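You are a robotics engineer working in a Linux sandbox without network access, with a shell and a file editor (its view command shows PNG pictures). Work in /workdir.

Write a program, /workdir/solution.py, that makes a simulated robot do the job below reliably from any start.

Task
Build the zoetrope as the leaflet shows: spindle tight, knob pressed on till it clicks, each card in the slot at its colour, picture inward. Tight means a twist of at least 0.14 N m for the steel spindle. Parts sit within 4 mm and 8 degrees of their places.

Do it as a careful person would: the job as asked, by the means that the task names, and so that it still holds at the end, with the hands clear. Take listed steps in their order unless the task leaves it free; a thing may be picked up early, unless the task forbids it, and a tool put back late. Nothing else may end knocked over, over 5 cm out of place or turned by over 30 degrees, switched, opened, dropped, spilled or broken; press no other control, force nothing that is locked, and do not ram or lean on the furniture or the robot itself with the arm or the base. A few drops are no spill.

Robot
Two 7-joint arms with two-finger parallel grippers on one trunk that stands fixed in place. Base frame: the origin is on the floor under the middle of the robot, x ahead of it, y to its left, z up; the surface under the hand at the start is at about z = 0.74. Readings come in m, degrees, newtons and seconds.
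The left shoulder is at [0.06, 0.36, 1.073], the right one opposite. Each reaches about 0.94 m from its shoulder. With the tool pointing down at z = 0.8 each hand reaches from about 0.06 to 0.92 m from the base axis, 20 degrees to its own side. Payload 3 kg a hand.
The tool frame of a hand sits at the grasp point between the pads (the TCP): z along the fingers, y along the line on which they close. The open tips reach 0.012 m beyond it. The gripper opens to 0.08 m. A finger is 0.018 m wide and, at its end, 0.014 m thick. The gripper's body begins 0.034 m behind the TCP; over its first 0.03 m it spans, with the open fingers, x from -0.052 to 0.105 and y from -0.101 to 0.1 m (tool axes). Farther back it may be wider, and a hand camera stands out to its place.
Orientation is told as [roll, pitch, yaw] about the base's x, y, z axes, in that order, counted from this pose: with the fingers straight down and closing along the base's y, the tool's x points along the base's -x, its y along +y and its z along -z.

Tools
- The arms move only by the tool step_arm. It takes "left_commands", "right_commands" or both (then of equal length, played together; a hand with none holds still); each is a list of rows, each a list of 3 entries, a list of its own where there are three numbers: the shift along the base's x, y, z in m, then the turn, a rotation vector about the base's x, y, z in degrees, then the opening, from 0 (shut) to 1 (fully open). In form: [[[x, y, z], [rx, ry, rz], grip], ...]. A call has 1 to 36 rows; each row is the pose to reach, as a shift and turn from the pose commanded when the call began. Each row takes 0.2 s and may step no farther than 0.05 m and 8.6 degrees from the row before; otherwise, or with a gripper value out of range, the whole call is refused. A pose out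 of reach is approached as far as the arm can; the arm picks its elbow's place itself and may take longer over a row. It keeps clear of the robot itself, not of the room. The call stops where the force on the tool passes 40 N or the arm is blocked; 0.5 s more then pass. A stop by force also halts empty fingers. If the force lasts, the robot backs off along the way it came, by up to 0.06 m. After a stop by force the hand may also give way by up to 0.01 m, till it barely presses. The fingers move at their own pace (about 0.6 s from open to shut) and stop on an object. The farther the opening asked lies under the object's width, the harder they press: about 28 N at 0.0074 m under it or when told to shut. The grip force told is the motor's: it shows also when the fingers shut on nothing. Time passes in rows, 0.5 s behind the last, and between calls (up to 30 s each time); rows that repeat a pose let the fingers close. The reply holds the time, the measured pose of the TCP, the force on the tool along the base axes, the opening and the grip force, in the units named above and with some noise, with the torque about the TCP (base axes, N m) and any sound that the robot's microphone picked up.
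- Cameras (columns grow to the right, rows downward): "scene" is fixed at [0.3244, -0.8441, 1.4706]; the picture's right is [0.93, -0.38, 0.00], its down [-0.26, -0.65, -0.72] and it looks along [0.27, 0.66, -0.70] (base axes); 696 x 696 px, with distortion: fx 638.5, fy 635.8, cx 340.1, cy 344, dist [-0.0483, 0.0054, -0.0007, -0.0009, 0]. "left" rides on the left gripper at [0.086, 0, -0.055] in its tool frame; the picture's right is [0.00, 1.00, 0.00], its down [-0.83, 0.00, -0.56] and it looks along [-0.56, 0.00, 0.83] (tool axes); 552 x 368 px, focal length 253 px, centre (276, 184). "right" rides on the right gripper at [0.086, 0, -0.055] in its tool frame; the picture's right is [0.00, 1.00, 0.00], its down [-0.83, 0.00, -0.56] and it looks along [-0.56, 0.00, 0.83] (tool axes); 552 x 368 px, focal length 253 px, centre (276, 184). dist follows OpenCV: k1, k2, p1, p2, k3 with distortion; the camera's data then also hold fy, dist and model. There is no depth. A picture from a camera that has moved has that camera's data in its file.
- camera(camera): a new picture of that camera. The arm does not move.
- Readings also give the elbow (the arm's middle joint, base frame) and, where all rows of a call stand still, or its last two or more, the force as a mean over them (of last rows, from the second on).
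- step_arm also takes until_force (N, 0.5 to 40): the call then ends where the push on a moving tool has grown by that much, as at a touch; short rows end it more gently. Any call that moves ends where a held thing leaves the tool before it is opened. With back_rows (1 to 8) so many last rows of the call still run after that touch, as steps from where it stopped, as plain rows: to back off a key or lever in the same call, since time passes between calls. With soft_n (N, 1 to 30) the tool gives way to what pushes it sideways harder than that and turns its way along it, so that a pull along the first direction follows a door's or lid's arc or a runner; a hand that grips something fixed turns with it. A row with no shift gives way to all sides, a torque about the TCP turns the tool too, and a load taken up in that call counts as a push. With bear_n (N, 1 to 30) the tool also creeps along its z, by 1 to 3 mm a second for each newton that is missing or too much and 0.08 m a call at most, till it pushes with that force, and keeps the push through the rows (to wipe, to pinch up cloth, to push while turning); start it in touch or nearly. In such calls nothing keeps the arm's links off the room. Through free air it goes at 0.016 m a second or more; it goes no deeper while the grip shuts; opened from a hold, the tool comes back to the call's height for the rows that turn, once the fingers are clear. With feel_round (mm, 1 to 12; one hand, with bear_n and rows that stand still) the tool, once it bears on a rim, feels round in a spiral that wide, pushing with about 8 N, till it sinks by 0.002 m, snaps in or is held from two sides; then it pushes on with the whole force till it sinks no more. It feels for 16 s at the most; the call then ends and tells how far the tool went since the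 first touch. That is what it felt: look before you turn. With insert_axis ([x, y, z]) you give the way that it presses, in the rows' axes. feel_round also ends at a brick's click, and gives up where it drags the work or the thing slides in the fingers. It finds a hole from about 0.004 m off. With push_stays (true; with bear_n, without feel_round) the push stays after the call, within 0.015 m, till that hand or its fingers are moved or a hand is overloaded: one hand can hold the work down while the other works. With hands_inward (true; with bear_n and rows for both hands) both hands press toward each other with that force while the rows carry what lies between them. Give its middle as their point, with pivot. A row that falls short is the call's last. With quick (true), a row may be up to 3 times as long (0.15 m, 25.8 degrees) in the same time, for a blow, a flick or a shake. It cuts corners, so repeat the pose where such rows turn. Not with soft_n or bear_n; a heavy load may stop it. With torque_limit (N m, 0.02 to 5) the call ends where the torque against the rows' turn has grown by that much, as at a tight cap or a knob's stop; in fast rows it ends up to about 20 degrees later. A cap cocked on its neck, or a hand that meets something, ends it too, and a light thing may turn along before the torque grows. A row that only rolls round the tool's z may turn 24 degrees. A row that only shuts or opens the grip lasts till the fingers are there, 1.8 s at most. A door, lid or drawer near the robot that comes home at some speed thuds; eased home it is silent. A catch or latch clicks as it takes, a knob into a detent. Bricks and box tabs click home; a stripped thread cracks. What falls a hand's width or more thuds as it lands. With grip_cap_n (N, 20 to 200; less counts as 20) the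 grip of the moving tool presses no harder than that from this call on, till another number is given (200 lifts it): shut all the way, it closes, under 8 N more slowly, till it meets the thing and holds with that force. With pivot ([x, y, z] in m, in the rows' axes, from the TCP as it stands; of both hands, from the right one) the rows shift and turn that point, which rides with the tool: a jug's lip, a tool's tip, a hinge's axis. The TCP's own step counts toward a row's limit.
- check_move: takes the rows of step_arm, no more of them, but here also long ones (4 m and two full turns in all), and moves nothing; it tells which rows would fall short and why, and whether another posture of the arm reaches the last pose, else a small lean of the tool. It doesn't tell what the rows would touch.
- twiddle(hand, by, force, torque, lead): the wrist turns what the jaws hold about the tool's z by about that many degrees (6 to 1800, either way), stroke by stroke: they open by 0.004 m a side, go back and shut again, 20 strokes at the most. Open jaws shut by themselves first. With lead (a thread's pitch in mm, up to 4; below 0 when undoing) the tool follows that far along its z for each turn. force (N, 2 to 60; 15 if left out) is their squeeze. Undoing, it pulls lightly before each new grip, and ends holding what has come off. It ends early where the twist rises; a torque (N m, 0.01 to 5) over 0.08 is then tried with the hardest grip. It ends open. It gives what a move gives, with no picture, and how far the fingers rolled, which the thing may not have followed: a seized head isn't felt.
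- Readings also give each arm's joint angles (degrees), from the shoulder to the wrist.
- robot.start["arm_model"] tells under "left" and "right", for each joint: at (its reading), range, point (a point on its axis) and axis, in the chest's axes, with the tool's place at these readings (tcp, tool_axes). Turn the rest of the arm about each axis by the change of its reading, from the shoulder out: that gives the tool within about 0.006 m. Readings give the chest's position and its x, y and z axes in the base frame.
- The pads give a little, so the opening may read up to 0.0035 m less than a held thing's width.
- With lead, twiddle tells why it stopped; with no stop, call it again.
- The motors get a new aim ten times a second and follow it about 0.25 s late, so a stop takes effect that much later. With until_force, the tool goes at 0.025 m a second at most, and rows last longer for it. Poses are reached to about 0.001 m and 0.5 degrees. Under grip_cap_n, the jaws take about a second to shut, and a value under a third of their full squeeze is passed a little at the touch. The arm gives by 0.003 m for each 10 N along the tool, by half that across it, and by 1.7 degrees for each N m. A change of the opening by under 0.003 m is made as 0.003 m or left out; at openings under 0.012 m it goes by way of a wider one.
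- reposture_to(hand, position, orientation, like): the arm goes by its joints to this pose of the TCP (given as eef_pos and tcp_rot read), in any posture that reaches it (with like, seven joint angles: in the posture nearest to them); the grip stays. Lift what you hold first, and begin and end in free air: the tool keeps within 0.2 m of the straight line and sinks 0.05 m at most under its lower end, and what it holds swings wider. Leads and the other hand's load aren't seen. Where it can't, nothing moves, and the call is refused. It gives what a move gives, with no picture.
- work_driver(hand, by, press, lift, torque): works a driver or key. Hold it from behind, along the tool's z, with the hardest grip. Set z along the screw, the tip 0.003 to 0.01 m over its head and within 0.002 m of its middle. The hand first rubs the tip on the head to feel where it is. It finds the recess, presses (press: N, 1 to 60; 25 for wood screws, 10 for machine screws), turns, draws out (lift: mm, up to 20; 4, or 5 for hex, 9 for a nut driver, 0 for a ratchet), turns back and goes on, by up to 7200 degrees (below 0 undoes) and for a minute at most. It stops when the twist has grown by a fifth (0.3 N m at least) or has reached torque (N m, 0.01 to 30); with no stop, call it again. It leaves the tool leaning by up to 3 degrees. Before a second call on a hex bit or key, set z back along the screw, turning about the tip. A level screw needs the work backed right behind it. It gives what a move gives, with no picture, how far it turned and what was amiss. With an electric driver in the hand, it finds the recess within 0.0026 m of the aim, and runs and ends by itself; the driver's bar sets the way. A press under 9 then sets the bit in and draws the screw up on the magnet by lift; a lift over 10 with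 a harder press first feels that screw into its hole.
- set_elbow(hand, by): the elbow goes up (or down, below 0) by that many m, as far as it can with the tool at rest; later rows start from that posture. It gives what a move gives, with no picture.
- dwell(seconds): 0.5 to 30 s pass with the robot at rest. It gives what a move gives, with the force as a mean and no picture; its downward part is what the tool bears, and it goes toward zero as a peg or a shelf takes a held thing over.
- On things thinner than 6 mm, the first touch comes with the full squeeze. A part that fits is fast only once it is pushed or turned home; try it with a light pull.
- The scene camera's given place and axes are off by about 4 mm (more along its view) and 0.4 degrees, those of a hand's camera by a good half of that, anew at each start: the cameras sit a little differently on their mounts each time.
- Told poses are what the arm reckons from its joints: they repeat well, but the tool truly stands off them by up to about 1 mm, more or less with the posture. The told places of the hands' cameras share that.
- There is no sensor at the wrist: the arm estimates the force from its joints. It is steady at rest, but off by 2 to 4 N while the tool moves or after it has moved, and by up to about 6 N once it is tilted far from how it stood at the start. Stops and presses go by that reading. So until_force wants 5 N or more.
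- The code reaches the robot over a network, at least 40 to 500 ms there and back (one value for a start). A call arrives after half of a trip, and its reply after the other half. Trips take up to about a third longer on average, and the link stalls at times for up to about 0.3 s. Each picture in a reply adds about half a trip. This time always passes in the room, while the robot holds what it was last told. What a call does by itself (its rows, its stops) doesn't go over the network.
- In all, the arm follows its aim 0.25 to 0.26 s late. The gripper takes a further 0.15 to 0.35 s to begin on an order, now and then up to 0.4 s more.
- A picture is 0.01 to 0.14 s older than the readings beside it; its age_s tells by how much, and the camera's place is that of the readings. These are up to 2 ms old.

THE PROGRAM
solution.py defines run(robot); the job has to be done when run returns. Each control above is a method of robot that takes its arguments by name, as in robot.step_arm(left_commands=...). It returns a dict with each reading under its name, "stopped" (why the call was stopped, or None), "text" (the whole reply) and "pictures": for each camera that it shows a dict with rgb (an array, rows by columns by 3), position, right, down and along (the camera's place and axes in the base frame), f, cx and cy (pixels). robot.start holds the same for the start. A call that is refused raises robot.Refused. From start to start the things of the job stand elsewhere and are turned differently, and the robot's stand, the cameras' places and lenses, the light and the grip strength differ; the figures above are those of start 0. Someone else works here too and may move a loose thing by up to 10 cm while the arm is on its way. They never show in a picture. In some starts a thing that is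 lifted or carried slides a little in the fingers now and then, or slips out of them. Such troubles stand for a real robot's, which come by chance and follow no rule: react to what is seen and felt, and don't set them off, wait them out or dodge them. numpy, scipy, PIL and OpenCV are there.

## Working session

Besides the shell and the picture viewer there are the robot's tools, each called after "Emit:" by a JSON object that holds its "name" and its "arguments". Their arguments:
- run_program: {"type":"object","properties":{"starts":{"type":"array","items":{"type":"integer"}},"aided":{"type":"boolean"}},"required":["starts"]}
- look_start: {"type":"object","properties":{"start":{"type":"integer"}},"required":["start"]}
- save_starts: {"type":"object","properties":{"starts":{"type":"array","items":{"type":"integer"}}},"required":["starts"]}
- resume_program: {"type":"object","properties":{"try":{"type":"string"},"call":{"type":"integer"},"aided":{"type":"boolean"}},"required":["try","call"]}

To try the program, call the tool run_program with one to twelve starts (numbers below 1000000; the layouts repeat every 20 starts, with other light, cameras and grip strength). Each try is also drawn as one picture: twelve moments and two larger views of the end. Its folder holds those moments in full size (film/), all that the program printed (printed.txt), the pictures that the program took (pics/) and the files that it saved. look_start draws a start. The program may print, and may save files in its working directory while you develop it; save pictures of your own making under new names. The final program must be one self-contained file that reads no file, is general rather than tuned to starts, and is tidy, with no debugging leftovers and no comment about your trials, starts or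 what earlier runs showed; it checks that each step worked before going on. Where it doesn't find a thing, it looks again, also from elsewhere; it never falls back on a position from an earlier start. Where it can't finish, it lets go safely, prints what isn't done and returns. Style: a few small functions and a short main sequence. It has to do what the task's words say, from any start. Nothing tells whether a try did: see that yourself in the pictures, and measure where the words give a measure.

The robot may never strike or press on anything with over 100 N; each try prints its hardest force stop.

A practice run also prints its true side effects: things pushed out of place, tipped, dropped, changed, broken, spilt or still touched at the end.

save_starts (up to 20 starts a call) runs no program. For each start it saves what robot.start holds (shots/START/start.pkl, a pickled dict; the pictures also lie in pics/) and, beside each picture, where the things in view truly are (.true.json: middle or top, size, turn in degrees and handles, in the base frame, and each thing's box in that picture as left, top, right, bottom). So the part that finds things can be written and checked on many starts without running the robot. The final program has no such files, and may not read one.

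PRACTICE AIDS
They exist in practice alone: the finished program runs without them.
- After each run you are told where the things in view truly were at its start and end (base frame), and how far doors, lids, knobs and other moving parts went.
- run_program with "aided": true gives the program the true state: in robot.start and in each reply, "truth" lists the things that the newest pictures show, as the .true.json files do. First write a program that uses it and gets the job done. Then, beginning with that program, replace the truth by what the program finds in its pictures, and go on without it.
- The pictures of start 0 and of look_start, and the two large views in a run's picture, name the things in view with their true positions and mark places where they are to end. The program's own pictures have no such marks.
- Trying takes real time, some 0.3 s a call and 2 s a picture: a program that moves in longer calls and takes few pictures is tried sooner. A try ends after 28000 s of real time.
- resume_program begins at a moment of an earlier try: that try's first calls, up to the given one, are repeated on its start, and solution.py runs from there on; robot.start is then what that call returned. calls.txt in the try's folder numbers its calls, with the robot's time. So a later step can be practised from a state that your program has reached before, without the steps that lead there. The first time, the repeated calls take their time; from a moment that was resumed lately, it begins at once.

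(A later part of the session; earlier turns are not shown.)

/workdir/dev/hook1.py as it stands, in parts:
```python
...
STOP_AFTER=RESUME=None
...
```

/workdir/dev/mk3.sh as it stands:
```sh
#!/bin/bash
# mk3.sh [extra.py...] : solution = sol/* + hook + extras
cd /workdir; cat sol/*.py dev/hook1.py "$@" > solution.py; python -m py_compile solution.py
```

Emit:
{"name": "run_program", "arguments": {"starts": [101,104,106,109,117,118,103,107,110,113,116,119], "aided": true}}

```text
start 101: the program ran to its end; ended at 823 s after 458 calls; force stops 0; side effects: none; picture: runs/044_start101/film.png
truly, at the start (base frame, m): zoetrope foot middle [0.659, -0.01, 0.757], turned -41.0 degrees; brass bearing ring middle [0.525, -0.258, 0.763], turned -75.0 degrees; red zoetrope card middle [0.516, 0.435, 0.788], turned -89.0 degrees; orange zoetrope card middle [0.585, 0.292, 0.788], turned -89.0 degrees; yellow zoetrope card middle [0.715, 0.366, 0.788], turned -89.0 degrees; green zoetrope card middle [0.582, 0.436, 0.788], turned -89.0 degrees; teal zoetrope card middle [0.651, 0.293, 0.788], turned -89.0 degrees; blue zoetrope card middle [0.517, 0.363, 0.788], turned -89.0 degrees; purple zoetrope card middle [0.648, 0.437, 0.788], turned -89.0 degrees; pink zoetrope card middle [0.717, 0.294, 0.788], turned -89.0 degrees; brown zoetrope card middle [0.583, 0.364, 0.788], turned -89.0 degrees; grey zoetrope card middle [0.714, 0.438, 0.788], turned -89.0 degrees; white zoetrope card middle [0.519, 0.291, 0.788], turned -89.0 degrees; black zoetrope card middle [0.649, 0.365, 0.788], turned -89.0 degrees; slotted zoetrope dish middle [0.657, -0.335, 0.773], turned 0.0 degrees; steel spindle middle [0.526, -0.147, 0.751], turned -24.0 degrees
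truly, at the end (base frame, m): zoetrope foot middle [0.661, -0.011, 0.757], turned -45.0 degrees; red zoetrope card middle [0.681, 0.065, 0.845], turned -14.0 degrees; orange zoetrope card middle [0.719, 0.047, 0.845], turned -44.0 degrees; yellow zoetrope card middle [0.74, 0.011, 0.845], turned -74.0 degrees; green zoetrope card middle [0.741, -0.032, 0.845], turned -104.0 degrees; teal zoetrope card middle [0.72, -0.068, 0.845], turned -134.0 degrees; blue zoetrope card middle [0.684, -0.09, 0.845], turned -164.0 degrees; purple zoetrope card middle [0.643, -0.085, 0.845], turned 166.0 degrees; pink zoetrope card middle [0.609, -0.066, 0.845], turned 136.0 degrees; brown zoetrope card middle [0.582, -0.033, 0.845], turned 106.0 degrees; grey zoetrope card middle [0.582, 0.009, 0.845], turned 76.0 degrees; white zoetrope card middle [0.602, 0.046, 0.845], turned 46.0 degrees; black zoetrope card middle [0.64, 0.068, 0.845], turned 16.0 degrees; slotted zoetrope dish middle [0.661, -0.011, 0.813], turned -14.0 degrees; spindle knob middle [0.661, -0.011, 0.838], turned -56.0 degrees; zoetrope card board middle [0.624, 0.364, 0.749], turned -89.0 degrees
The zoetrope is built.

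start 104: the program ran to its end; ended at 924 s after 519 calls; force stops 0; side effects: none; picture: runs/044_start104/film.png
truly, at the start (base frame, m): zoetrope foot middle [0.651, -0.027, 0.757], turned -175.0 degrees; brass bearing ring middle [0.609, -0.154, 0.752], turned 171.0 degrees; red zoetrope card middle [0.505, 0.355, 0.788], turned -83.0 degrees; orange zoetrope card middle [0.587, 0.219, 0.788], turned -83.0 degrees; yellow zoetrope card middle [0.71, 0.306, 0.788], turned -83.0 degrees; green zoetrope card middle [0.571, 0.362, 0.788], turned -83.0 degrees; teal zoetrope card middle [0.653, 0.227, 0.788], turned -83.0 degrees; blue zoetrope card middle [0.514, 0.283, 0.788], turned -83.0 degrees; purple zoetrope card middle [0.637, 0.37, 0.788], turned -83.0 degrees; pink zoetrope card middle [0.718, 0.234, 0.788], turned -83.0 degrees; brown zoetrope card middle [0.579, 0.291, 0.788], turned -83.0 degrees; grey zoetrope card middle [0.702, 0.377, 0.788], turned -83.0 degrees; white zoetrope card middle [0.522, 0.212, 0.788], turned -83.0 degrees; black zoetrope card middle [0.645, 0.298, 0.788], turned -83.0 degrees; slotted zoetrope dish middle [0.693, -0.302, 0.773], turned -106.0 degrees; steel spindle middle [0.541, -0.136, 0.758], turned 90.0 degrees
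truly, at the end (base frame, m): zoetrope foot middle [0.652, -0.028, 0.757], turned -177.0 degrees; red zoetrope card middle [0.673, 0.051, 0.845], turned -15.0 degrees; orange zoetrope card middle [0.71, 0.03, 0.845], turned -45.0 degrees; yellow zoetrope card middle [0.731, -0.007, 0.845], turned -75.0 degrees; green zoetrope card middle [0.731, -0.049, 0.845], turned -105.0 degrees; teal zoetrope card middle [0.71, -0.086, 0.845], turned -135.0 degrees; blue zoetrope card middle [0.673, -0.107, 0.845], turned -165.0 degrees; purple zoetrope card middle [0.632, -0.101, 0.845], turned 165.0 degrees; pink zoetrope card middle [0.594, -0.086, 0.845], turned 135.0 degrees; brown zoetrope card middle [0.579, -0.048, 0.845], turned 105.0 degrees; grey zoetrope card middle [0.578, -0.009, 0.845], turned 75.0 degrees; white zoetrope card middle [0.596, 0.027, 0.845], turned 45.0 degrees; black zoetrope card middle [0.632, 0.046, 0.845], turned 15.0 degrees; slotted zoetrope dish middle [0.652, -0.028, 0.813], turned -15.0 degrees; spindle knob middle [0.652, -0.028, 0.838], turned -82.0 degrees; zoetrope parts board middle [0.602, -0.286, 0.749], turned -100.0 degrees
teal: the left arm stopped in row 3 (left hand): the held thing left the tool; the commanded pose is now the measured one
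teal: the teal card is not in its slot
black: the card does not go in
The zoetrope is built.

start 106: the program ran to its end; ended at 936 s after 488 calls; force stops 0; side effects: none; picture: runs/044_start106/film.png
truly, at the start (base frame, m): zoetrope foot middle [0.686, -0.081, 0.757], turned -35.0 degrees; brass bearing ring middle [0.697, -0.372, 0.763], turned 33.0 degrees; red zoetrope card middle [0.519, 0.318, 0.788], turned -81.0 degrees; orange zoetrope card middle [0.605, 0.185, 0.788], turned -81.0 degrees; yellow zoetrope card middle [0.725, 0.276, 0.788], turned -81.0 degrees; green zoetrope card middle [0.584, 0.328, 0.788], turned -81.0 degrees; teal zoetrope card middle [0.671, 0.195, 0.788], turned -81.0 degrees; blue zoetrope card middle [0.529, 0.246, 0.788], turned -81.0 degrees; purple zoetrope card middle [0.649, 0.337, 0.788], turned -81.0 degrees; pink zoetrope card middle [0.736, 0.205, 0.788], turned -81.0 degrees; brown zoetrope card middle [0.595, 0.256, 0.788], turned -81.0 degrees; grey zoetrope card middle [0.714, 0.347, 0.788], turned -81.0 degrees; white zoetrope card middle [0.54, 0.175, 0.788], turned -81.0 degrees; black zoetrope card middle [0.66, 0.266, 0.788], turned -81.0 degrees; slotted zoetrope dish middle [0.649, -0.499, 0.773], turned 67.0 degrees; steel spindle middle [0.488, -0.338, 0.786], turned -106.0 degrees
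truly, at the end (base frame, m): zoetrope foot middle [0.625, -0.02, 0.757], turned -37.0 degrees; red zoetrope card middle [0.645, 0.055, 0.845], turned -15.0 degrees; orange zoetrope card middle [0.683, 0.038, 0.845], turned -45.0 degrees; yellow zoetrope card middle [0.705, 0.001, 0.845], turned -75.0 degrees; green zoetrope card middle [0.705, -0.042, 0.845], turned -105.0 degrees; teal zoetrope card middle [0.683, -0.078, 0.845], turned -135.0 degrees; blue zoetrope card middle [0.645, -0.094, 0.845], turned -165.0 degrees; purple zoetrope card middle [0.604, -0.1, 0.845], turned 165.0 degrees; pink zoetrope card middle [0.572, -0.074, 0.845], turned 135.0 degrees; brown zoetrope card middle [0.552, -0.04, 0.845], turned 105.0 degrees; grey zoetrope card middle [0.546, 0.001, 0.845], turned 75.0 degrees; white zoetrope card middle [0.567, 0.038, 0.845], turned 45.0 degrees; black zoetrope card middle [0.605, 0.056, 0.845], turned 15.0 degrees; slotted zoetrope dish middle [0.625, -0.02, 0.813], turned -15.0 degrees; spindle knob middle [0.625, -0.02, 0.838], turned -102.0 degrees; zoetrope parts board middle [0.577, -0.436, 0.749], turned -106.0 degrees
The zoetrope is built.

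start 109: the program ran to its end; ended at 857 s after 458 calls; force stops 0; side effects: none; picture: runs/044_start109/film.png
truly, at the start (base frame, m): zoetrope foot middle [0.644, 0.07, 0.757], turned -85.0 degrees; brass bearing ring middle [0.721, -0.144, 0.763], turned 94.0 degrees; red zoetrope card middle [0.51, 0.435, 0.788], turned -81.0 degrees; orange zoetrope card middle [0.596, 0.303, 0.788], turned -81.0 degrees; yellow zoetrope card middle [0.716, 0.394, 0.788], turned -81.0 degrees; green zoetrope card middle [0.575, 0.445, 0.788], turned -81.0 degrees; teal zoetrope card middle [0.662, 0.313, 0.788], turned -81.0 degrees; blue zoetrope card middle [0.52, 0.364, 0.788], turned -81.0 degrees; purple zoetrope card middle [0.64, 0.455, 0.788], turned -81.0 degrees; pink zoetrope card middle [0.727, 0.323, 0.788], turned -81.0 degrees; brown zoetrope card middle [0.586, 0.374, 0.788], turned -81.0 degrees; grey zoetrope card middle [0.705, 0.465, 0.788], turned -81.0 degrees; white zoetrope card middle [0.531, 0.293, 0.788], turned -81.0 degrees; black zoetrope card middle [0.651, 0.384, 0.788], turned -81.0 degrees; slotted zoetrope dish middle [0.654, -0.259, 0.773], turned -89.0 degrees; steel spindle middle [0.521, -0.106, 0.751], turned -32.0 degrees
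truly, at the end (base frame, m): zoetrope foot middle [0.645, 0.069, 0.757], turned -86.0 degrees; red zoetrope card middle [0.664, 0.145, 0.845], turned -14.0 degrees; orange zoetrope card middle [0.702, 0.127, 0.845], turned -44.0 degrees; yellow zoetrope card middle [0.724, 0.091, 0.845], turned -74.0 degrees; green zoetrope card middle [0.724, 0.048, 0.845], turned -104.0 degrees; teal zoetrope card middle [0.704, 0.011, 0.845], turned -134.0 degrees; blue zoetrope card middle [0.667, -0.011, 0.845], turned -164.0 degrees; purple zoetrope card middle [0.625, -0.011, 0.845], turned 166.0 degrees; pink zoetrope card middle [0.588, 0.009, 0.845], turned 136.0 degrees; brown zoetrope card middle [0.571, 0.047, 0.845], turned 106.0 degrees; grey zoetrope card middle [0.571, 0.087, 0.845], turned 76.0 degrees; white zoetrope card middle [0.59, 0.121, 0.845], turned 46.0 degrees; black zoetrope card middle [0.623, 0.143, 0.845], turned 16.0 degrees; slotted zoetrope dish middle [0.645, 0.068, 0.813], turned -14.0 degrees; spindle knob middle [0.645, 0.069, 0.838], turned -179.0 degrees; zoetrope card board middle [0.625, 0.38, 0.749], turned -81.0 degrees
The zoetrope is built.

start 117: the program ran to its end; ended at 1301 s after 641 calls; force stops 0; side effects: none; picture: runs/044_start117/film.png
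truly, at the start (base frame, m): zoetrope foot middle [0.672, 0.056, 0.757], turned -1.0 degrees; brass bearing ring middle [0.588, -0.419, 0.763], turned -44.0 degrees; red zoetrope card middle [0.552, 0.454, 0.788], turned -109.0 degrees; orange zoetrope card middle [0.569, 0.296, 0.788], turned -109.0 degrees; yellow zoetrope card middle [0.717, 0.322, 0.788], turned -109.0 degrees; green zoetrope card middle [0.615, 0.433, 0.788], turned -109.0 degrees; teal zoetrope card middle [0.631, 0.275, 0.788], turned -109.0 degrees; blue zoetrope card middle [0.529, 0.386, 0.788], turned -109.0 degrees; purple zoetrope card middle [0.677, 0.412, 0.788], turned -109.0 degrees; pink zoetrope card middle [0.694, 0.254, 0.788], turned -109.0 degrees; brown zoetrope card middle [0.592, 0.365, 0.788], turned -109.0 degrees; grey zoetrope card middle [0.74, 0.391, 0.788], turned -109.0 degrees; white zoetrope card middle [0.506, 0.318, 0.788], turned -109.0 degrees; black zoetrope card middle [0.654, 0.344, 0.788], turned -109.0 degrees; slotted zoetrope dish middle [0.721, -0.309, 0.773], turned -3.0 degrees; steel spindle middle [0.571, -0.166, 0.76], turned 101.0 degrees
truly, at the end (base frame, m): zoetrope foot middle [0.642, 0.039, 0.757], turned -2.0 degrees; red zoetrope card middle [0.663, 0.119, 0.845], turned -15.0 degrees; orange zoetrope card middle [0.7, 0.097, 0.845], turned -45.0 degrees; yellow zoetrope card middle [0.721, 0.06, 0.845], turned -75.0 degrees; green zoetrope card middle [0.721, 0.018, 0.845], turned -105.0 degrees; teal zoetrope card middle [0.7, -0.019, 0.845], turned -135.0 degrees; blue zoetrope card middle [0.663, -0.04, 0.845], turned -165.0 degrees; purple zoetrope card middle [0.622, -0.034, 0.845], turned 165.0 degrees; pink zoetrope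 card middle [0.584, -0.019, 0.845], turned 135.0 degrees; brown zoetrope card middle [0.563, 0.018, 0.845], turned 105.0 degrees; grey zoetrope card middle [0.566, 0.06, 0.845], turned 76.0 degrees; white zoetrope card middle [0.586, 0.095, 0.845], turned 46.0 degrees; black zoetrope card middle [0.621, 0.119, 0.845], turned 15.0 degrees; slotted zoetrope dish middle [0.642, 0.039, 0.813], turned -15.0 degrees; spindle knob middle [0.642, 0.039, 0.838], turned 114.0 degrees; zoetrope card board middle [0.629, 0.352, 0.749], turned -108.0 degrees
white: the left arm stopped in row 8 (left hand): the held thing left the tool; the commanded pose is now the measured one
white: the white card is not in its slot
white: the fingers find no card
white: the white card is not in its slot
The zoetrope is built.

start 118: the program ran to its end; ended at 832 s after 477 calls; force stops 0; side effects: none; picture: runs/044_start118/film.png
truly, at the start (base frame, m): zoetrope foot middle [0.793, -0.007, 0.757], turned -127.0 degrees; brass bearing ring middle [0.63, -0.166, 0.763], turned 93.0 degrees; red zoetrope card middle [0.62, 0.454, 0.788], turned -96.0 degrees; orange zoetrope card middle [0.671, 0.304, 0.788], turned -96.0 degrees; yellow zoetrope card middle [0.81, 0.362, 0.788], turned -96.0 degrees; green zoetrope card middle [0.686, 0.447, 0.788], turned -96.0 degrees; teal zoetrope card middle [0.737, 0.297, 0.788], turned -96.0 degrees; blue zoetrope card middle [0.613, 0.382, 0.788], turned -96.0 degrees; purple zoetrope card middle [0.751, 0.44, 0.788], turned -96.0 degrees; pink zoetrope card middle [0.802, 0.29, 0.788], turned -96.0 degrees; brown zoetrope card middle [0.678, 0.375, 0.788], turned -96.0 degrees; grey zoetrope card middle [0.817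, 0.433, 0.788], turned -96.0 degrees; white zoetrope card middle [0.605, 0.31, 0.788], turned -96.0 degrees; black zoetrope card middle [0.744, 0.368, 0.788], turned -96.0 degrees; slotted zoetrope dish middle [0.777, -0.334, 0.773], turned -119.0 degrees; steel spindle middle [0.581, -0.212, 0.786], turned -97.0 degrees
truly, at the end (base frame, m): zoetrope foot middle [0.641, 0.04, 0.757], turned -128.0 degrees; red zoetrope card middle [0.661, 0.12, 0.845], turned -14.0 degrees; orange zoetrope card middle [0.698, 0.099, 0.845], turned -44.0 degrees; yellow zoetrope card middle [0.72, 0.063, 0.845], turned -74.0 degrees; green zoetrope card middle [0.721, 0.02, 0.845], turned -104.0 degrees; teal zoetrope card middle [0.701, -0.017, 0.845], turned -134.0 degrees; blue zoetrope card middle [0.662, -0.033, 0.845], turned -164.0 degrees; purple zoetrope card middle [0.623, -0.034, 0.845], turned 166.0 degrees; pink zoetrope card middle [0.584, -0.019, 0.845], turned 136.0 degrees; brown zoetrope card middle [0.562, 0.017, 0.845], turned 106.0 degrees; grey zoetrope card middle [0.562, 0.06, 0.845], turned 76.0 degrees; white zoetrope card middle [0.582, 0.096, 0.845], turned 46.0 degrees; black zoetrope card middle [0.619, 0.116, 0.845], turned 16.0 degrees; slotted zoetrope dish middle [0.641, 0.04, 0.813], turned -14.0 degrees; spindle knob middle [0.641, 0.04, 0.838], turned 83.0 degrees; zoetrope parts board middle [0.684, -0.294, 0.749], turned -97.0 degrees
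foot: the foot is no longer where it was
The zoetrope is built.

start 103: the program ran to its end; ended at 803 s after 477 calls; force stops 0; side effects: none; picture: runs/044_start103/film.png
truly, at the start (base frame, m): zoetrope foot middle [0.658, -0.058, 0.757], turned -113.0 degrees; brass bearing ring middle [0.527, -0.386, 0.763], turned -100.0 degrees; red zoetrope card middle [0.567, 0.307, 0.788], turned -83.0 degrees; orange zoetrope card middle [0.649, 0.172, 0.788], turned -83.0 degrees; yellow zoetrope card middle [0.772, 0.259, 0.788], turned -83.0 degrees; green zoetrope card middle [0.632, 0.315, 0.788], turned -83.0 degrees; teal zoetrope card middle [0.715, 0.179, 0.788], turned -83.0 degrees; blue zoetrope card middle [0.575, 0.235, 0.788], turned -83.0 degrees; purple zoetrope card middle [0.698, 0.322, 0.788], turned -83.0 degrees; pink zoetrope card middle [0.78, 0.187, 0.788], turned -83.0 degrees; brown zoetrope card middle [0.641, 0.243, 0.788], turned -83.0 degrees; grey zoetrope card middle [0.763, 0.33, 0.788], turned -83.0 degrees; white zoetrope card middle [0.584, 0.164, 0.788], turned -83.0 degrees; black zoetrope card middle [0.706, 0.251, 0.788], turned -83.0 degrees; slotted zoetrope dish middle [0.702, -0.289, 0.773], turned 72.0 degrees; steel spindle middle [0.53, -0.264, 0.761], turned 99.0 degrees
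truly, at the end (base frame, m): zoetrope foot middle [0.625, -0.02, 0.757], turned -115.0 degrees; red zoetrope card middle [0.645, 0.059, 0.845], turned -14.0 degrees; orange zoetrope card middle [0.682, 0.038, 0.845], turned -44.0 degrees; yellow zoetrope card middle [0.704, 0.002, 0.845], turned -74.0 degrees; green zoetrope card middle [0.704, -0.04, 0.845], turned -104.0 degrees; teal zoetrope card middle [0.684, -0.078, 0.845], turned -134.0 degrees; blue zoetrope card middle [0.647, -0.1, 0.845], turned -164.0 degrees; purple zoetrope card middle [0.605, -0.1, 0.845], turned 166.0 degrees; pink zoetrope card middle [0.572, -0.075, 0.845], turned 136.0 degrees; brown zoetrope card middle [0.546, -0.043, 0.845], turned 106.0 degrees; grey zoetrope card middle [0.545, -0.001, 0.845], turned 76.0 degrees; white zoetrope card middle [0.565, 0.036, 0.845], turned 46.0 degrees; black zoetrope card middle [0.603, 0.054, 0.845], turned 16.0 degrees; slotted zoetrope dish middle [0.625, -0.021, 0.813], turned -14.0 degrees; spindle knob middle [0.625, -0.02, 0.838], turned -28.0 degrees; zoetrope parts board middle [0.671, -0.39, 0.749], turned -89.0 degrees
The zoetrope is built.

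start 107: the program ran to its end; ended at 1649 s after 746 calls; force stops 0; side effects: none; picture: runs/044_start107/film.png
truly, at the start (base frame, m): zoetrope foot middle [0.619, -0.112, 0.757], turned -87.0 degrees; brass bearing ring middle [0.52, -0.357, 0.763], turned -127.0 degrees; red zoetrope card middle [0.511, 0.317, 0.788], turned -93.0 degrees; orange zoetrope card middle [0.569, 0.17, 0.788], turned -93.0 degrees; yellow zoetrope card middle [0.705, 0.235, 0.788], turned -93.0 degrees; green zoetrope card middle [0.576, 0.314, 0.788], turned -93.0 degrees; teal zoetrope card middle [0.635, 0.167, 0.788], turned -93.0 degrees; blue zoetrope card middle [0.507, 0.245, 0.788], turned -93.0 degrees; purple zoetrope card middle [0.642, 0.31, 0.788], turned -93.0 degrees; pink zoetrope card middle [0.701, 0.163, 0.788], turned -93.0 degrees; brown zoetrope card middle [0.573, 0.242, 0.788], turned -93.0 degrees; grey zoetrope card middle [0.708, 0.307, 0.788], turned -93.0 degrees; white zoetrope card middle [0.503, 0.173, 0.788], turned -93.0 degrees; black zoetrope card middle [0.639, 0.238, 0.788], turned -93.0 degrees; slotted zoetrope dish middle [0.721, -0.319, 0.773], turned -89.0 degrees; steel spindle middle [0.51, -0.252, 0.751], turned -28.0 degrees
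truly, at the end (base frame, m): zoetrope foot middle [0.583, -0.071, 0.757], turned -89.0 degrees; red zoetrope card middle [0.604, 0.004, 0.845], turned -15.0 degrees; orange zoetrope card middle [0.642, -0.014, 0.845], turned -45.0 degrees; yellow zoetrope card middle [0.663, -0.051, 0.845], turned -75.0 degrees; green zoetrope card middle [0.663, -0.093, 0.845], turned -105.0 degrees; teal zoetrope card middle [0.641, -0.13, 0.845], turned -135.0 degrees; blue zoetrope card middle [0.604, -0.151, 0.845], turned -165.0 degrees; purple zoetrope card middle [0.563, -0.145, 0.845], turned 165.0 degrees; pink zoetrope card middle [0.525, -0.129, 0.845], turned 135.0 degrees; brown zoetrope card middle [0.504, -0.092, 0.845], turned 105.0 degrees; grey zoetrope card middle [0.504, -0.05, 0.845], turned 75.0 degrees; white zoetrope card middle [0.525, -0.013, 0.845], turned 45.0 degrees; black zoetrope card middle [0.563, 0.008, 0.845], turned 15.0 degrees; slotted zoetrope dish middle [0.583, -0.072, 0.813], turned -15.0 degrees; spindle knob middle [0.583, -0.071, 0.838], turned -163.0 degrees; zoetrope card board middle [0.613, 0.24, 0.749], turned -93.0 degrees
tightening: the spindle does not feel tight
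tightening: the spindle does not feel tight
ring: the ring is no longer where it was
ring: the ring is not in its place
brown: the left arm stopped in row 17 (left hand): the held thing left the tool; the commanded pose is now the measured one
brown: the brown card is not in its slot
The zoetrope is built.

start 110: the program ran to its end; ended at 897 s after 479 calls; force stops 0; side effects: none; picture: runs/044_start110/film.png
truly, at the start (base frame, m): zoetrope foot middle [0.726, 0.037, 0.757], turned 54.0 degrees; brass bearing ring middle [0.487, -0.411, 0.752], turned -90.0 degrees; red zoetrope card middle [0.602, 0.404, 0.788], turned -91.0 degrees; orange zoetrope card middle [0.665, 0.259, 0.788], turned -91.0 degrees; yellow zoetrope card middle [0.798, 0.328, 0.788], turned -91.0 degrees; green zoetrope card middle [0.668, 0.403, 0.788], turned -91.0 degrees; teal zoetrope card middle [0.731, 0.257, 0.788], turned -91.0 degrees; blue zoetrope card middle [0.6, 0.332, 0.788], turned -91.0 degrees; purple zoetrope card middle [0.734, 0.401, 0.788], turned -91.0 degrees; pink zoetrope card middle [0.797, 0.256, 0.788], turned -91.0 degrees; brown zoetrope card middle [0.666, 0.331, 0.788], turned -91.0 degrees; grey zoetrope card middle [0.8, 0.4, 0.788], turned -91.0 degrees; white zoetrope card middle [0.599, 0.26, 0.788], turned -91.0 degrees; black zoetrope card middle [0.732, 0.329, 0.788], turned -91.0 degrees; slotted zoetrope dish middle [0.662, -0.259, 0.773], turned 89.0 degrees; steel spindle middle [0.532, -0.292, 0.786], turned -89.0 degrees
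truly, at the end (base frame, m): zoetrope foot middle [0.649, 0.031, 0.757], turned 55.0 degrees; red zoetrope card middle [0.667, 0.106, 0.845], turned -13.0 degrees; orange zoetrope card middle [0.705, 0.091, 0.845], turned -43.0 degrees; yellow zoetrope card middle [0.728, 0.054, 0.845], turned -73.0 degrees; green zoetrope card middle [0.729, 0.012, 0.845], turned -103.0 degrees; teal zoetrope card middle [0.709, -0.026, 0.845], turned -133.0 degrees; blue zoetrope card middle [0.672, -0.045, 0.845], turned -163.0 degrees; purple zoetrope card middle [0.632, -0.043, 0.845], turned 167.0 degrees; pink zoetrope card middle [0.593, -0.029, 0.845], turned 137.0 degrees; brown zoetrope card middle [0.571, 0.007, 0.845], turned 107.0 degrees; grey zoetrope card middle [0.569, 0.049, 0.845], turned 77.0 degrees; white zoetrope card middle [0.589, 0.087, 0.845], turned 47.0 degrees; black zoetrope card middle [0.627, 0.104, 0.845], turned 17.0 degrees; slotted zoetrope dish middle [0.649, 0.031, 0.813], turned -13.0 degrees; spindle knob middle [0.649, 0.031, 0.838], turned 99.0 degrees; zoetrope parts board middle [0.646, -0.36, 0.749], turned -89.0 degrees
The zoetrope is built.

start 113: the program ran to its end; ended at 1393 s after 698 calls; force stops 0; side effects: none; picture: runs/044_start113/film.png
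truly, at the start (base frame, m): zoetrope foot middle [0.596, 0.009, 0.757], turned 24.0 degrees; brass bearing ring middle [0.752, -0.396, 0.763], turned -40.0 degrees; red zoetrope card middle [0.511, 0.369, 0.788], turned -94.0 degrees; orange zoetrope card middle [0.568, 0.221, 0.788], turned -94.0 degrees; yellow zoetrope card middle [0.704, 0.284, 0.788], turned -94.0 degrees; green zoetrope card middle [0.577, 0.364, 0.788], turned -94.0 degrees; teal zoetrope card middle [0.634, 0.216, 0.788], turned -94.0 degrees; blue zoetrope card middle [0.507, 0.297, 0.788], turned -94.0 degrees; purple zoetrope card middle [0.643, 0.36, 0.788], turned -94.0 degrees; pink zoetrope card middle [0.7, 0.212, 0.788], turned -94.0 degrees; brown zoetrope card middle [0.573, 0.293, 0.788], turned -94.0 degrees; grey zoetrope card middle [0.709, 0.356, 0.788], turned -94.0 degrees; white zoetrope card middle [0.502, 0.225, 0.788], turned -94.0 degrees; black zoetrope card middle [0.638, 0.288, 0.788], turned -94.0 degrees; slotted zoetrope dish middle [0.662, -0.281, 0.773], turned 165.0 degrees; steel spindle middle [0.532, -0.286, 0.786], turned -106.0 degrees
truly, at the end (base frame, m): zoetrope foot middle [0.598, 0.009, 0.757], turned 24.0 degrees; red zoetrope card middle [0.617, 0.089, 0.845], turned -14.0 degrees; orange zoetrope card middle [0.654, 0.068, 0.845], turned -44.0 degrees; yellow zoetrope card middle [0.676, 0.032, 0.845], turned -74.0 degrees; green zoetrope card middle [0.677, -0.011, 0.845], turned -104.0 degrees; teal zoetrope card middle [0.654, -0.045, 0.845], turned -134.0 degrees; blue zoetrope card middle [0.618, -0.064, 0.845], turned -164.0 degrees; purple zoetrope card middle [0.579, -0.065, 0.845], turned 166.0 degrees; pink zoetrope card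 middle [0.541, -0.05, 0.845], turned 136.0 degrees; brown zoetrope card middle [0.519, -0.014, 0.845], turned 106.0 degrees; grey zoetrope card middle [0.524, 0.027, 0.845], turned 76.0 degrees; white zoetrope card middle [0.538, 0.066, 0.845], turned 46.0 degrees; black zoetrope card middle [0.576, 0.082, 0.845], turned 16.0 degrees; slotted zoetrope dish middle [0.598, 0.009, 0.813], turned -14.0 degrees; spindle knob middle [0.598, 0.009, 0.838], turned 111.0 degrees; zoetrope parts board middle [0.621, -0.385, 0.749], turned -106.0 degrees
teal: the left arm stopped in row 8 (left hand): the held thing left the tool; the commanded pose is now the measured one
teal: the teal card is not in its slot
teal: the fallen card is not to be got at
grey: the left arm stopped in row 6 (left hand): the held thing left the tool; the commanded pose is now the measured one
grey: the grey card is not in its slot
The zoetrope is built.

start 116: the program ran to its end; ended at 920 s after 496 calls; force stops 0; side effects: none; picture: runs/044_start116/film.png
truly, at the start (base frame, m): zoetrope foot middle [0.622, 0.034, 0.757], turned 25.0 degrees; brass bearing ring middle [0.557, -0.344, 0.763], turned 132.0 degrees; red zoetrope card middle [0.537, 0.405, 0.788], turned -84.0 degrees; orange zoetrope card middle [0.618, 0.268, 0.788], turned -84.0 degrees; yellow zoetrope card middle [0.741, 0.354, 0.788], turned -84.0 degrees; green zoetrope card middle [0.602, 0.412, 0.788], turned -84.0 degrees; teal zoetrope card middle [0.683, 0.275, 0.788], turned -84.0 degrees; blue zoetrope card middle [0.544, 0.333, 0.788], turned -84.0 degrees; purple zoetrope card middle [0.668, 0.419, 0.788], turned -84.0 degrees; pink zoetrope card middle [0.749, 0.282, 0.788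], turned -84.0 degrees; brown zoetrope card middle [0.61, 0.34, 0.788], turned -84.0 degrees; grey zoetrope card middle [0.734, 0.425, 0.788], turned -84.0 degrees; white zoetrope card middle [0.552, 0.262, 0.788], turned -84.0 degrees; black zoetrope card middle [0.676, 0.347, 0.788], turned -84.0 degrees; slotted zoetrope dish middle [0.68, -0.376, 0.773], turned 67.0 degrees; zoetrope card board middle [0.65, 0.344, 0.749], turned -84.0 degrees
truly, at the end (base frame, m): zoetrope foot middle [0.623, 0.035, 0.757], turned 24.0 degrees; red zoetrope card middle [0.643, 0.109, 0.845], turned -15.0 degrees; orange zoetrope card middle [0.682, 0.092, 0.845], turned -45.0 degrees; yellow zoetrope card middle [0.703, 0.056, 0.845], turned -75.0 degrees; green zoetrope card middle [0.703, 0.013, 0.845], turned -105.0 degrees; teal zoetrope card middle [0.682, -0.024, 0.845], turned -135.0 degrees; blue zoetrope card middle [0.644, -0.045, 0.845], turned -165.0 degrees; purple zoetrope card middle [0.603, -0.042, 0.845], turned 165.0 degrees; pink zoetrope card middle [0.565, -0.024, 0.845], turned 135.0 degrees; brown zoetrope card middle [0.544, 0.013, 0.845], turned 105.0 degrees; grey zoetrope card middle [0.55, 0.054, 0.845], turned 75.0 degrees; white zoetrope card middle [0.565, 0.092, 0.845], turned 45.0 degrees; black zoetrope card middle [0.603, 0.111, 0.845], turned 14.0 degrees; slotted zoetrope dish middle [0.623, 0.034, 0.813], turned -15.0 degrees; spindle knob middle [0.623, 0.035, 0.838], turned -162.0 degrees; zoetrope parts board middle [0.614, -0.307, 0.749], turned -108.0 degrees
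knob: the fingers missed the knob
knob: the knob is not in its place
blue: the card does not go in
The zoetrope is built.

start 119: the program ran to its end; ended at 835 s after 454 calls; force stops 0; side effects: none; picture: runs/044_start119/film.png
truly, at the start (base frame, m): zoetrope foot middle [0.586, 0.007, 0.757], turned 94.0 degrees; brass bearing ring middle [0.528, -0.361, 0.763], turned 22.0 degrees; red zoetrope card middle [0.546, 0.401, 0.788], turned -91.0 degrees; orange zoetrope card middle [0.61, 0.256, 0.788], turned -91.0 degrees; yellow zoetrope card middle [0.743, 0.326, 0.788], turned -91.0 degrees; green zoetrope card middle [0.612, 0.4, 0.788], turned -91.0 degrees; teal zoetrope card middle [0.676, 0.255, 0.788], turned -91.0 degrees; blue zoetrope card middle [0.545, 0.329, 0.788], turned -91.0 degrees; purple zoetrope card middle [0.678, 0.399, 0.788], turned -91.0 degrees; pink zoetrope card middle [0.742, 0.254, 0.788], turned -91.0 degrees; brown zoetrope card middle [0.611, 0.328, 0.788], turned -91.0 degrees; grey zoetrope card middle [0.744, 0.398, 0.788], turned -91.0 degrees; white zoetrope card middle [0.544, 0.257, 0.788], turned -91.0 degrees; black zoetrope card middle [0.677, 0.327, 0.788], turned -91.0 degrees; slotted zoetrope dish middle [0.668, -0.173, 0.773], turned -2.0 degrees; steel spindle middle [0.505, -0.22, 0.786], turned -76.0 degrees
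truly, at the end (base frame, m): zoetrope foot middle [0.586, 0.006, 0.757], turned 93.0 degrees; red zoetrope card middle [0.605, 0.082, 0.845], turned -13.0 degrees; orange zoetrope card middle [0.643, 0.066, 0.845], turned -43.0 degrees; yellow zoetrope card middle [0.665, 0.03, 0.845], turned -73.0 degrees; green zoetrope card middle [0.666, -0.013, 0.845], turned -103.0 degrees; teal zoetrope card middle [0.646, -0.05, 0.845], turned -133.0 degrees; blue zoetrope card middle [0.61, -0.073, 0.845], turned -163.0 degrees; purple zoetrope card middle [0.569, -0.068, 0.845], turned 167.0 degrees; pink zoetrope card middle [0.53, -0.054, 0.845], turned 137.0 degrees; brown zoetrope card middle [0.508, -0.017, 0.845], turned 107.0 degrees; grey zoetrope card middle [0.506, 0.025, 0.845], turned 77.0 degrees; white zoetrope card middle [0.529, 0.06, 0.845], turned 47.0 degrees; black zoetrope card middle [0.564, 0.081, 0.845], turned 16.0 degrees; slotted zoetrope dish middle [0.586, 0.006, 0.813], turned -13.0 degrees; spindle knob middle [0.586, 0.006, 0.838], turned -161.0 degrees; zoetrope card board middle [0.651, 0.327, 0.749], turned -91.0 degrees
The zoetrope is built.
```

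```bash
cd /workdir; ls runs/044_start107 | grep -v "^p[0-9]\|^state"; grep -n "tighten\|== tight\|== screw\|== ring" runs/044_start107/log.txt | cut -c1-170;  awk '/^== screwing/{f=1} /^== ring/{f=0} f' runs/044_start107/log.txt | cut -c1-150 | head -50; grep -n "" runs/044_start107/calls.txt | sed -n '1,3p' | cut -c1-250
```

```text
calls.txt
film
film.png
log.txt
pics
printed.txt
solution.py
35:== screwing #107 t216.7 real355
50:== tightening #171 t340.3 real509
53:!! #214 tightening: the spindle does not feel tight
56:!! #257 tightening: the spindle does not feel tight
59:   #292 p43 tighten_spindle [([0.583, -0.071, 0.802], 4.0, 0), ([0.583, -0.071, 0.757], -89.0, 0)]
60:== ring #292 t694.3 real904
== screwing #107 t216.7 real355
   #111 p34 watch_base foot [ 0.5825 -0.0698  0.74  ] s0.55 err[0.5 0.2 0. ] tilt0
   #113 p34 shut_on spindle [ 0.5825 -0.0698  0.7887] s0.56 err[-0.5  0.2  0.7] tilt0 w0.0076 ang[71.  0.  0.] held[ 0.2 -0.  36.7]
   #120 p35 watch_base foot [ 0.5825 -0.07    0.74  ] s0.53 err[-0.5  0.   0. ] tilt0
   #122 p35 shut_on spindle [ 0.5825 -0.07    0.7875] s0.50 err[-0.5  0.   0.5] tilt0 w0.0076 ang[71.  0.  0.] held[ 0.   0.  37.1]
   #129 p36 watch_base foot [ 0.5829 -0.0701  0.74  ] s0.53 err[-0.1 -0.1  0. ] tilt0
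   #131 p36 shut_on spindle [ 0.5829 -0.0701  0.7869] s0.50 err[-0.1 -0.1  0.9] tilt0 w0.0076 ang[71.  0.  0.] held[ 0.1  0.  36.5]
   #138 p37 watch_base foot [ 0.5826 -0.0703  0.74  ] s0.52 err[-0.4  0.7  0. ] tilt0
   #140 p37 shut_on spindle [ 0.5826 -0.0703  0.7857] s0.49 err[-0.4  0.7  0.7] tilt0 w0.0076 ang[71.  0.  0.] held[ 0.5  0.  36.4]
   #147 p38 watch_base foot [ 0.5831 -0.0704  0.74  ] s0.51 err[0.1 0.6 0. ] tilt0
   #149 p38 shut_on spindle [ 0.5831 -0.0704  0.7848] s0.51 err[0.1 0.6 0.8] tilt0 w0.0076 ang[71.  0.  0.] held[ 0.2 -0.  36.7]
   #156 p39 watch_base foot [ 0.5831 -0.0706  0.74  ] s0.54 err[0.1 0.4 0. ] tilt0
   #158 p39 shut_on spindle [ 0.5831 -0.0706  0.7839] s0.48 err[0.1 0.4 0.9] tilt0 w0.0076 ang[71.  0.  0.] held[-0.2 -0.  36.4]
   #165 p40 watch_base foot [ 0.5831 -0.0706  0.74  ] s0.52 err[0.1 0.4 0. ] tilt0
   #167 p40 shut_on spindle [ 0.5831 -0.0706  0.7824] s0.52 err[0.1 0.4 0.4] tilt0 w0.0076 ang[71.  0.  0.] held[-0.3 -0.  36.9]
== tightening #171 t340.3 real509
      swing 173 l [0.38 0.38 0.99] [ -4 -35   0 165   0  50  -4] park
   #175 p41 watch_base foot [ 0.5833 -0.0706  0.74  ] s0.61 err[0.3 0.4 0. ] tilt0
!! #214 tightening: the spindle does not feel tight
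      swing 216 r [ 0.54 -0.06  1.03] [ 35   0   5 133 -82  43 -61] recover
   #218 p42 watch_base foot [ 0.5832 -0.0709  0.74  ] s0.61 err[0.2 0.1 0. ] tilt0
!! #257 tightening: the spindle does not feel tight
      swing 259 r [ 0.54 -0.06  1.03] [ 35   0   4 133 -82  43 -61] recover
   #261 p43 watch_base foot [ 0.5831 -0.0712  0.74  ] s0.62 err[ 0.1 -0.2  0. ] tilt0
   #292 p43 tighten_spindle [([0.583, -0.071, 0.802], 4.0, 0), ([0.583, -0.071, 0.757], -89.0, 0)]
1:1 1.1 s step_arm
2:2 3.1 s reposture_to
3:3 5.7 s step_arm
```

```bash
cd /workdir; cat > dev/x9.py <<'EOF'

VERBOSE=['tighten_spindle']; STOP_AFTER='tightening'
EOF
dev/mk3.sh dev/x9.py; grep -h "lower failed" -B3 -A3 runs/044_start{104,116}/log.txt | cut -c1-200; grep -h "missed the knob" -B8 -A8 runs/044_start116/log.txt | cut -c1-170; grep -h "find no card" -B8 -A8 runs/044_start117/log.txt | cut -c1-170
```

```text
   pic unrack card [0.6453 0.2944 0.83  ] s0.54 err[ 2.1 -3.6  0. ] tilt2 [0.542 0.061]
   #489 p114 shut_on card [0.646  0.2953 0.83  ] s0.00 err[-0.  -2.7 -0. ] tilt0 w0.002 ang[-84.   0.   0.] held[ 0.3 -0.  -6. ]
   #493 p116 watch_base dish [ 0.652 -0.029  0.798] s0.63 err[-0. -1.  0.] tilt0
   lower failed card [0.6315 0.0463 0.8969] s0.00 err[ 2.5  0.3 -0.1] tilt0 [0.631  0.0472 0.887 ] [1.1 1.5 3.8] [ 45.1  31.6 -18.  103.4  12.8  47.   36.2]
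!! #498 black: the card does not go in
      SLIDE 500 black zo [-0.2 -0.1  4.4] tilt 1 z 0.9994 free go
   pic picture_way card [0.4964 0.1197 1.0014] s0.00 err[-0.2 -0.3  0.4] tilt1 [0.842 0.054]
--
   pic unrack card [0.5456 0.329  0.83  ] s0.56 err[ 2.6 -3.9  0. ] tilt2 [0.621 0.048]
   #364 p85 shut_on card [0.5461 0.3299 0.83  ] s0.00 err[ 0.1 -3.1 -0. ] tilt0 w0.0018 ang[-84.   0.   0.] held[ 0.2  0.  -5.3]
   #368 p87 watch_base dish [0.6235 0.0335 0.798 ] s0.63 err[ 0.5 -0.5  0. ] tilt0
   lower failed card [0.6038 0.11   0.8963] s0.00 err[ 3.5  1.1 -0.7] tilt1 [0.6034 0.1099 0.887 ] [ 1.4 -1.   3.7] [ 11.9  23.1  13.1 116.2  -7.5  41.9  44.2]
!! #373 blue: the card does not go in
   pic picture_way card [0.4963 0.1205 1.0046] s0.00 err[-0.6 -0.5 -0.4] tilt1 [0.859 0.039]
   #379 p89 picture_way 1.0 s0.00
== dish #182 t368.1 real555
   #186 p43 inspect dish [ 0.6794 -0.3762  0.758 ] s0.82 err[-0.6 -0.2  0. ] tilt0
   #191 p44 shut_on dish [ 0.6795 -0.3761  0.758 ] s0.86 err[-0.5 -0.1  0. ] tilt0 w0.0299 ang[0. 0. 0.] held[ 0.2  0.  22.6]
   #192 p45 regard err[-0.5 -0.2 -0. ] tilt0 -> dish [ 0.6795 -0.3762  0.758 ] s0.00 err[-0.5 -0.2 -0. ] tilt0 0.65 d [0. 0. 0.] pitch 0.0
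   #195 p46 regard err[-1.  -0.3 -0.5] tilt0 -> dish [0.6219 0.0347 0.8595] s0.00 err[-1.  -0.3 -0.5] tilt0 0.65 d [0. 0. 0.] pitch 0.0
   #198 p46 lower dish [0.6223 0.0343 0.7978] s0.00 err[-0.6  0.3 -0.2] tilt0 above5.8 F[-1.1  0.   0. ]
== knob #202 t402.5 real598
   #206 p49 inspect knob [ 0.5033 -0.4318  0.749 ] s0.72
!! #211 knob: the fingers missed the knob
      swing 215 r [ 0.38 -0.38  0.99] [ -4 -35   0 165   0  50  -3] park
!! #221 knob: the knob is not in its place
      swing 223 l [0.38 0.38 0.99] [ -4 -36   0 165   0  50  -4] park
   #227 p55 inspect knob [ 0.4807 -0.4797  0.749 ] s0.74
   #231 p57 inspect knob [ 0.4809 -0.4792  0.749 ] s0.73
   #236 p58 shut_on knob [ 0.481 -0.479  0.749] s0.73 w0.0232 ang[0. 0. 0.] held[ 0.4  0.  11.9]
   #237 p59 regard 0 -> knob [ 0.481  -0.4793  0.749 ] s0.00 0.65 d [0. 0. 0.] pitch -179.9
   #240 p60 regard 0 -> knob [ 0.4998 -0.0077  1.0408] s0.00 0.65 d [0. 0. 0.] pitch -179.9
   #462 p109 survey_cards bla7 rack [0.6232 0.3542 0.758 ] 0.78
      swing 464 l [0.38 0.38 0.99] [ -3 -35   0 165   0  50  -4] park
      swing 470 r [ 0.38 -0.38  0.99] [ -3 -35   0 165   0  50  -4] park
   #476 p114 look_for_card [0.64 0.15] 0.15 [0.5551 0.3008 0.7624] s0.68 h170 az-0.01 nz-1.00 err[-0.9 -0.2  3.4] tilt90
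   #482 p117 look_for_card [0.56 0.3 ] 0.03 [0.5558 0.3016 0.7623] s0.71 h-10 az-0.01 nz-1.00 err[-0.2  0.6  3.3] tilt90
   #486 p117 drag left [0.5558 0.3016 0.7743] [-37.   0.   0.] [-0.1835 -0.0492  0.    ] 0
   #492 p120 look_for_card [0.37 0.25] 0.06 [0.4474 0.2667 0.7538] s0.72 h-20 az0.01 nz-0.85 err[-0.6  0.7  2.8] tilt90
   #498 p123 look_for_card [0.45 0.27] 0.03 [0.4479 0.2663 0.7531] s0.70 h-20 az0.02 nz-0.85 err[-0.1  0.3  2.1] tilt90
!! #500 white: the fingers find no card
   pic check_card card [0.6242 0.1101 0.887 ] s0.43 err[35.4 17.6  0.2] tilt1 [0.019 0.051]
!! #508 white: the white card is not in its slot
   #516 p130 survey_cards bla7 rack [0.6232 0.3545 0.758 ] 0.82
   #522 p133 look_for_card [0.38 0.27] 0.06 [0.4461 0.2617 0.7443] s0.71 h159 az-0.00 nz-1.00 err[-0.9  0.7  3.3] tilt90
   #528 p136 look_for_card [0.45 0.26] 0.03 [0.4465 0.2615 0.7439] s0.69 h-21 az-0.00 nz-1.00 err[-0.5  0.5  2.9] tilt90
   #532 p136 drag left [0.4204 0.2717 0.756 ] [-59.   0.   0.] [-0.07  0.    0.  ] 0
   #538 p139 look_for_card [0.38 0.26] 0.06 [0.3819 0.2634 0.7446] s0.74 h-19 az0.00 nz-1.00 err[-0.1  0.4  3.6] tilt90
   #542 p141 find_edge [0.37  0.699 0.74 ] 0.2 s0.82
```

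Emit:
{"name": "resume_program", "arguments": {"try": "044_start107", "call": 171, "aided": true}}

```text
start 107: the program ran to its end; ended at 736 s after 172 calls; force stops 1, the hardest at 42 N; side effects: none; picture: runs/045_start107/film.png
truly, at the start (base frame, m): zoetrope foot middle [0.619, -0.112, 0.757], turned -87.0 degrees; brass bearing ring middle [0.52, -0.357, 0.763], turned -127.0 degrees; red zoetrope card middle [0.511, 0.317, 0.788], turned -93.0 degrees; orange zoetrope card middle [0.569, 0.17, 0.788], turned -93.0 degrees; yellow zoetrope card middle [0.705, 0.235, 0.788], turned -93.0 degrees; green zoetrope card middle [0.576, 0.314, 0.788], turned -93.0 degrees; teal zoetrope card middle [0.635, 0.167, 0.788], turned -93.0 degrees; blue zoetrope card middle [0.507, 0.245, 0.788], turned -93.0 degrees; purple zoetrope card middle [0.642, 0.31, 0.788], turned -93.0 degrees; pink zoetrope card middle [0.701, 0.163, 0.788], turned -93.0 degrees; brown zoetrope card middle [0.573, 0.242, 0.788], turned -93.0 degrees; grey zoetrope card middle [0.708, 0.307, 0.788], turned -93.0 degrees; white zoetrope card middle [0.503, 0.173, 0.788], turned -93.0 degrees; black zoetrope card middle [0.639, 0.238, 0.788], turned -93.0 degrees; slotted zoetrope dish middle [0.721, -0.319, 0.773], turned -89.0 degrees; steel spindle middle [0.51, -0.252, 0.751], turned -28.0 degrees
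truly, at the end (base frame, m): zoetrope foot middle [0.584, -0.07, 0.757], turned -88.0 degrees; brass bearing ring middle [0.52, -0.357, 0.763], turned -127.0 degrees; red zoetrope card middle [0.511, 0.317, 0.788], turned -93.0 degrees; orange zoetrope card middle [0.569, 0.17, 0.788], turned -93.0 degrees; yellow zoetrope card middle [0.705, 0.235, 0.788], turned -93.0 degrees; green zoetrope card middle [0.576, 0.314, 0.788], turned -93.0 degrees; teal zoetrope card middle [0.635, 0.167, 0.788], turned -93.0 degrees; blue zoetrope card middle [0.507, 0.245, 0.788], turned -93.0 degrees; purple zoetrope card middle [0.642, 0.31, 0.788], turned -93.0 degrees; pink zoetrope card middle [0.701, 0.163, 0.788], turned -93.0 degrees; brown zoetrope card middle [0.573, 0.242, 0.788], turned -93.0 degrees; grey zoetrope card middle [0.708, 0.307, 0.788], turned -93.0 degrees; white zoetrope card middle [0.503, 0.173, 0.788], turned -93.0 degrees; black zoetrope card middle [0.639, 0.238, 0.788], turned -93.0 degrees; slotted zoetrope dish middle [0.721, -0.319, 0.773], turned -89.0 degrees; steel spindle middle [0.584, -0.07, 0.802], turned 28.0 degrees
spindle: the spindle is not to be found
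screwing: the right arm stopped in row 2 (right hand): the force on the tool passed its limit at 42 N (the readings are from after the stop); the commanded pose is now the measured one
```

```bash
cd /workdir; head -3 runs/045_start107/log.txt | cut -c1-150; sed -n '169,173p' runs/044_start107/calls.txt; awk '/^== screwing/{f=1} f' runs/045_start107/log.txt | cut -c1-190 | head -90
```

```text
resume None 341.0
== survey #0 t0 real0
      swing 2 l [0.38 0.38 0.99] [ -4 -36   0 165   0  50  -4] park
169 336.6 s step_arm
170 338.4 s step_arm
171 340.3 s step_arm
172 341.7 s step_arm
173 346.9 s reposture_to
== screwing #142 t661.0 real358
      STOP 143 stopped in row 2 (right hand): the force on the tool passed its limit at 42 N (the readings are from after the stop); the commanded pose is now the measured one
!! #143 screwing: the right arm stopped in row 2 (right hand): the force on the tool passed its limit at 42 N (the readings are from after the stop); the commanded pose is now the measured o
   #148 p65 watch_base foot [ 0.5836 -0.0701  0.74  ] s0.59 err[-0.4 -0.1  0. ] tilt0
   #150 p65 shut_on spindle [ 0.5836 -0.0701  0.7821] s0.46 err[-0.4 -0.1  1.1] tilt0 w0.0076 ang[229.   0.   0.] held[ 0.1 -0.  37. ]
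== tightening #154 t683.5 real376
      . 155 free r [0.5841, -0.0696, 0.9204] [-0.3, 0.1, 91.8] w 0.0476 F [-0.6, 0.6, -0.8] T -0.05 [-88.0, 47.0]
      . 156 free r [0.5832, -0.0698, 0.8999] [-0.1, 0.2, 174.1] w 0.0476 F [-1.1, 0.1, 0.3] T -0.02 [-88.0, 47.0]
   #157 p66 watch_base foot [ 0.5839 -0.0701  0.74  ] s0.62 err[-0.1 -0.1  0. ] tilt0
      . 158 free r [0.5487, -0.0896, 0.8206] [0.0, 54.8, -151.1] w 0.0476 F [-0.2, 0.3, -2.3] T 0.04 [-88.0, 47.0]
      . 159 free r [0.5841, -0.0699, 0.7914] [-0.3, 55.1, -151.2] w 0.0476 F [-1.2, -0.5, -1.5] T 0.07 [-88.0, 47.0]
      . 160 jaws r [0.5842, -0.0703, 0.7914] [-0.2, 55.1, -151.3] w 0.0272 F [-0.7, -0.4, -2.0] T 0.05 [-88.0, 47.0]
      . 161 tighten_spindle r [0.5856, -0.0708, 0.7884] [0.1, 55.5, 164.2] w 0.0272 F [2.5, -3.0, 6.8] T 0.36 [-88.0, 28.0]
      . 162 tighten_spindle r [0.5856, -0.0708, 0.7884] [0.0, 55.5, 164.2] w 0.0482 F [-0.3, -0.1, -2.7] T 0.13 [-88.0, 28.0]
      . 163 free r [0.5836, -0.0699, 0.7916] [0.0, 55.0, -151.0] w 0.0482 F [0.7, -2.0, -1.5] T 0.23 [-88.0, 28.0]
      . 164 jaws r [0.5837, -0.07, 0.7915] [0.0, 55.0, -151.0] w 0.027 F [0.8, -2.2, -1.2] T 0.18 [-88.0, 28.0]
      . 165 tighten_spindle r [0.5859, -0.0706, 0.7882] [0.0, 55.4, 164.4] w 0.0272 F [2.2, -4.7, 9.5] T 0.39 [-88.0, 27.0]
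      . 166 tighten_spindle r [0.5859, -0.0707, 0.7882] [0.0, 55.4, 164.4] w 0.0482 F [-0.7, -1.1, -0.7] T 0.15 [-88.0, 27.0]
      . 167 free r [0.5839, -0.0704, 0.7916] [0.1, 54.9, -151.1] w 0.0482 F [0.2, -0.5, -1.3] T 0.19 [-88.0, 27.0]
      . 168 jaws r [0.584, -0.0704, 0.7912] [-0.1, 54.7, -150.9] w 0.0272 F [-2.6, -1.3, -0.8] T 0.11 [-88.0, 28.0]
      . 169 tighten_spindle r [0.5859, -0.0705, 0.7883] [0.0, 55.5, 164.5] w 0.0272 F [1.3, -4.7, 5.9] T 0.47 [-88.0, 28.0]
      . 170 tighten_spindle r [0.5859, -0.0705, 0.7883] [0.0, 55.5, 164.5] w 0.0482 F [-0.8, -1.7, -2.8] T 0.22 [-88.0, 28.0]
      . 171 jaws r [0.586, -0.0705, 0.7883] [0.0, 55.5, 164.5] w 0.0482 F [-0.8, -1.6, -3.0] T 0.21 [-88.0, 28.0]
      . 172 free r [0.5441, -0.0591, 0.92] [-0.4, 55.0, 163.6] w 0.0482 F [0.6, -2.6, -2.5] T 0.25 [-88.0, 28.0]
   #172 p66 tighten_spindle [([0.584, -0.07, 0.802], 28.0, 0), ([0.584, -0.07, 0.757], -88.0, 0)]
end 735.8 172 422.14650988578796
```

```bash
cd /workdir; cat > dev/x9.py <<'EOF'

VERBOSE=['tighten_spindle']; STOP_AFTER='tightening'; RESUME=('044_start107',171)
EOF
dev/mk3.sh dev/x9.py
```

```text
(no output)
```

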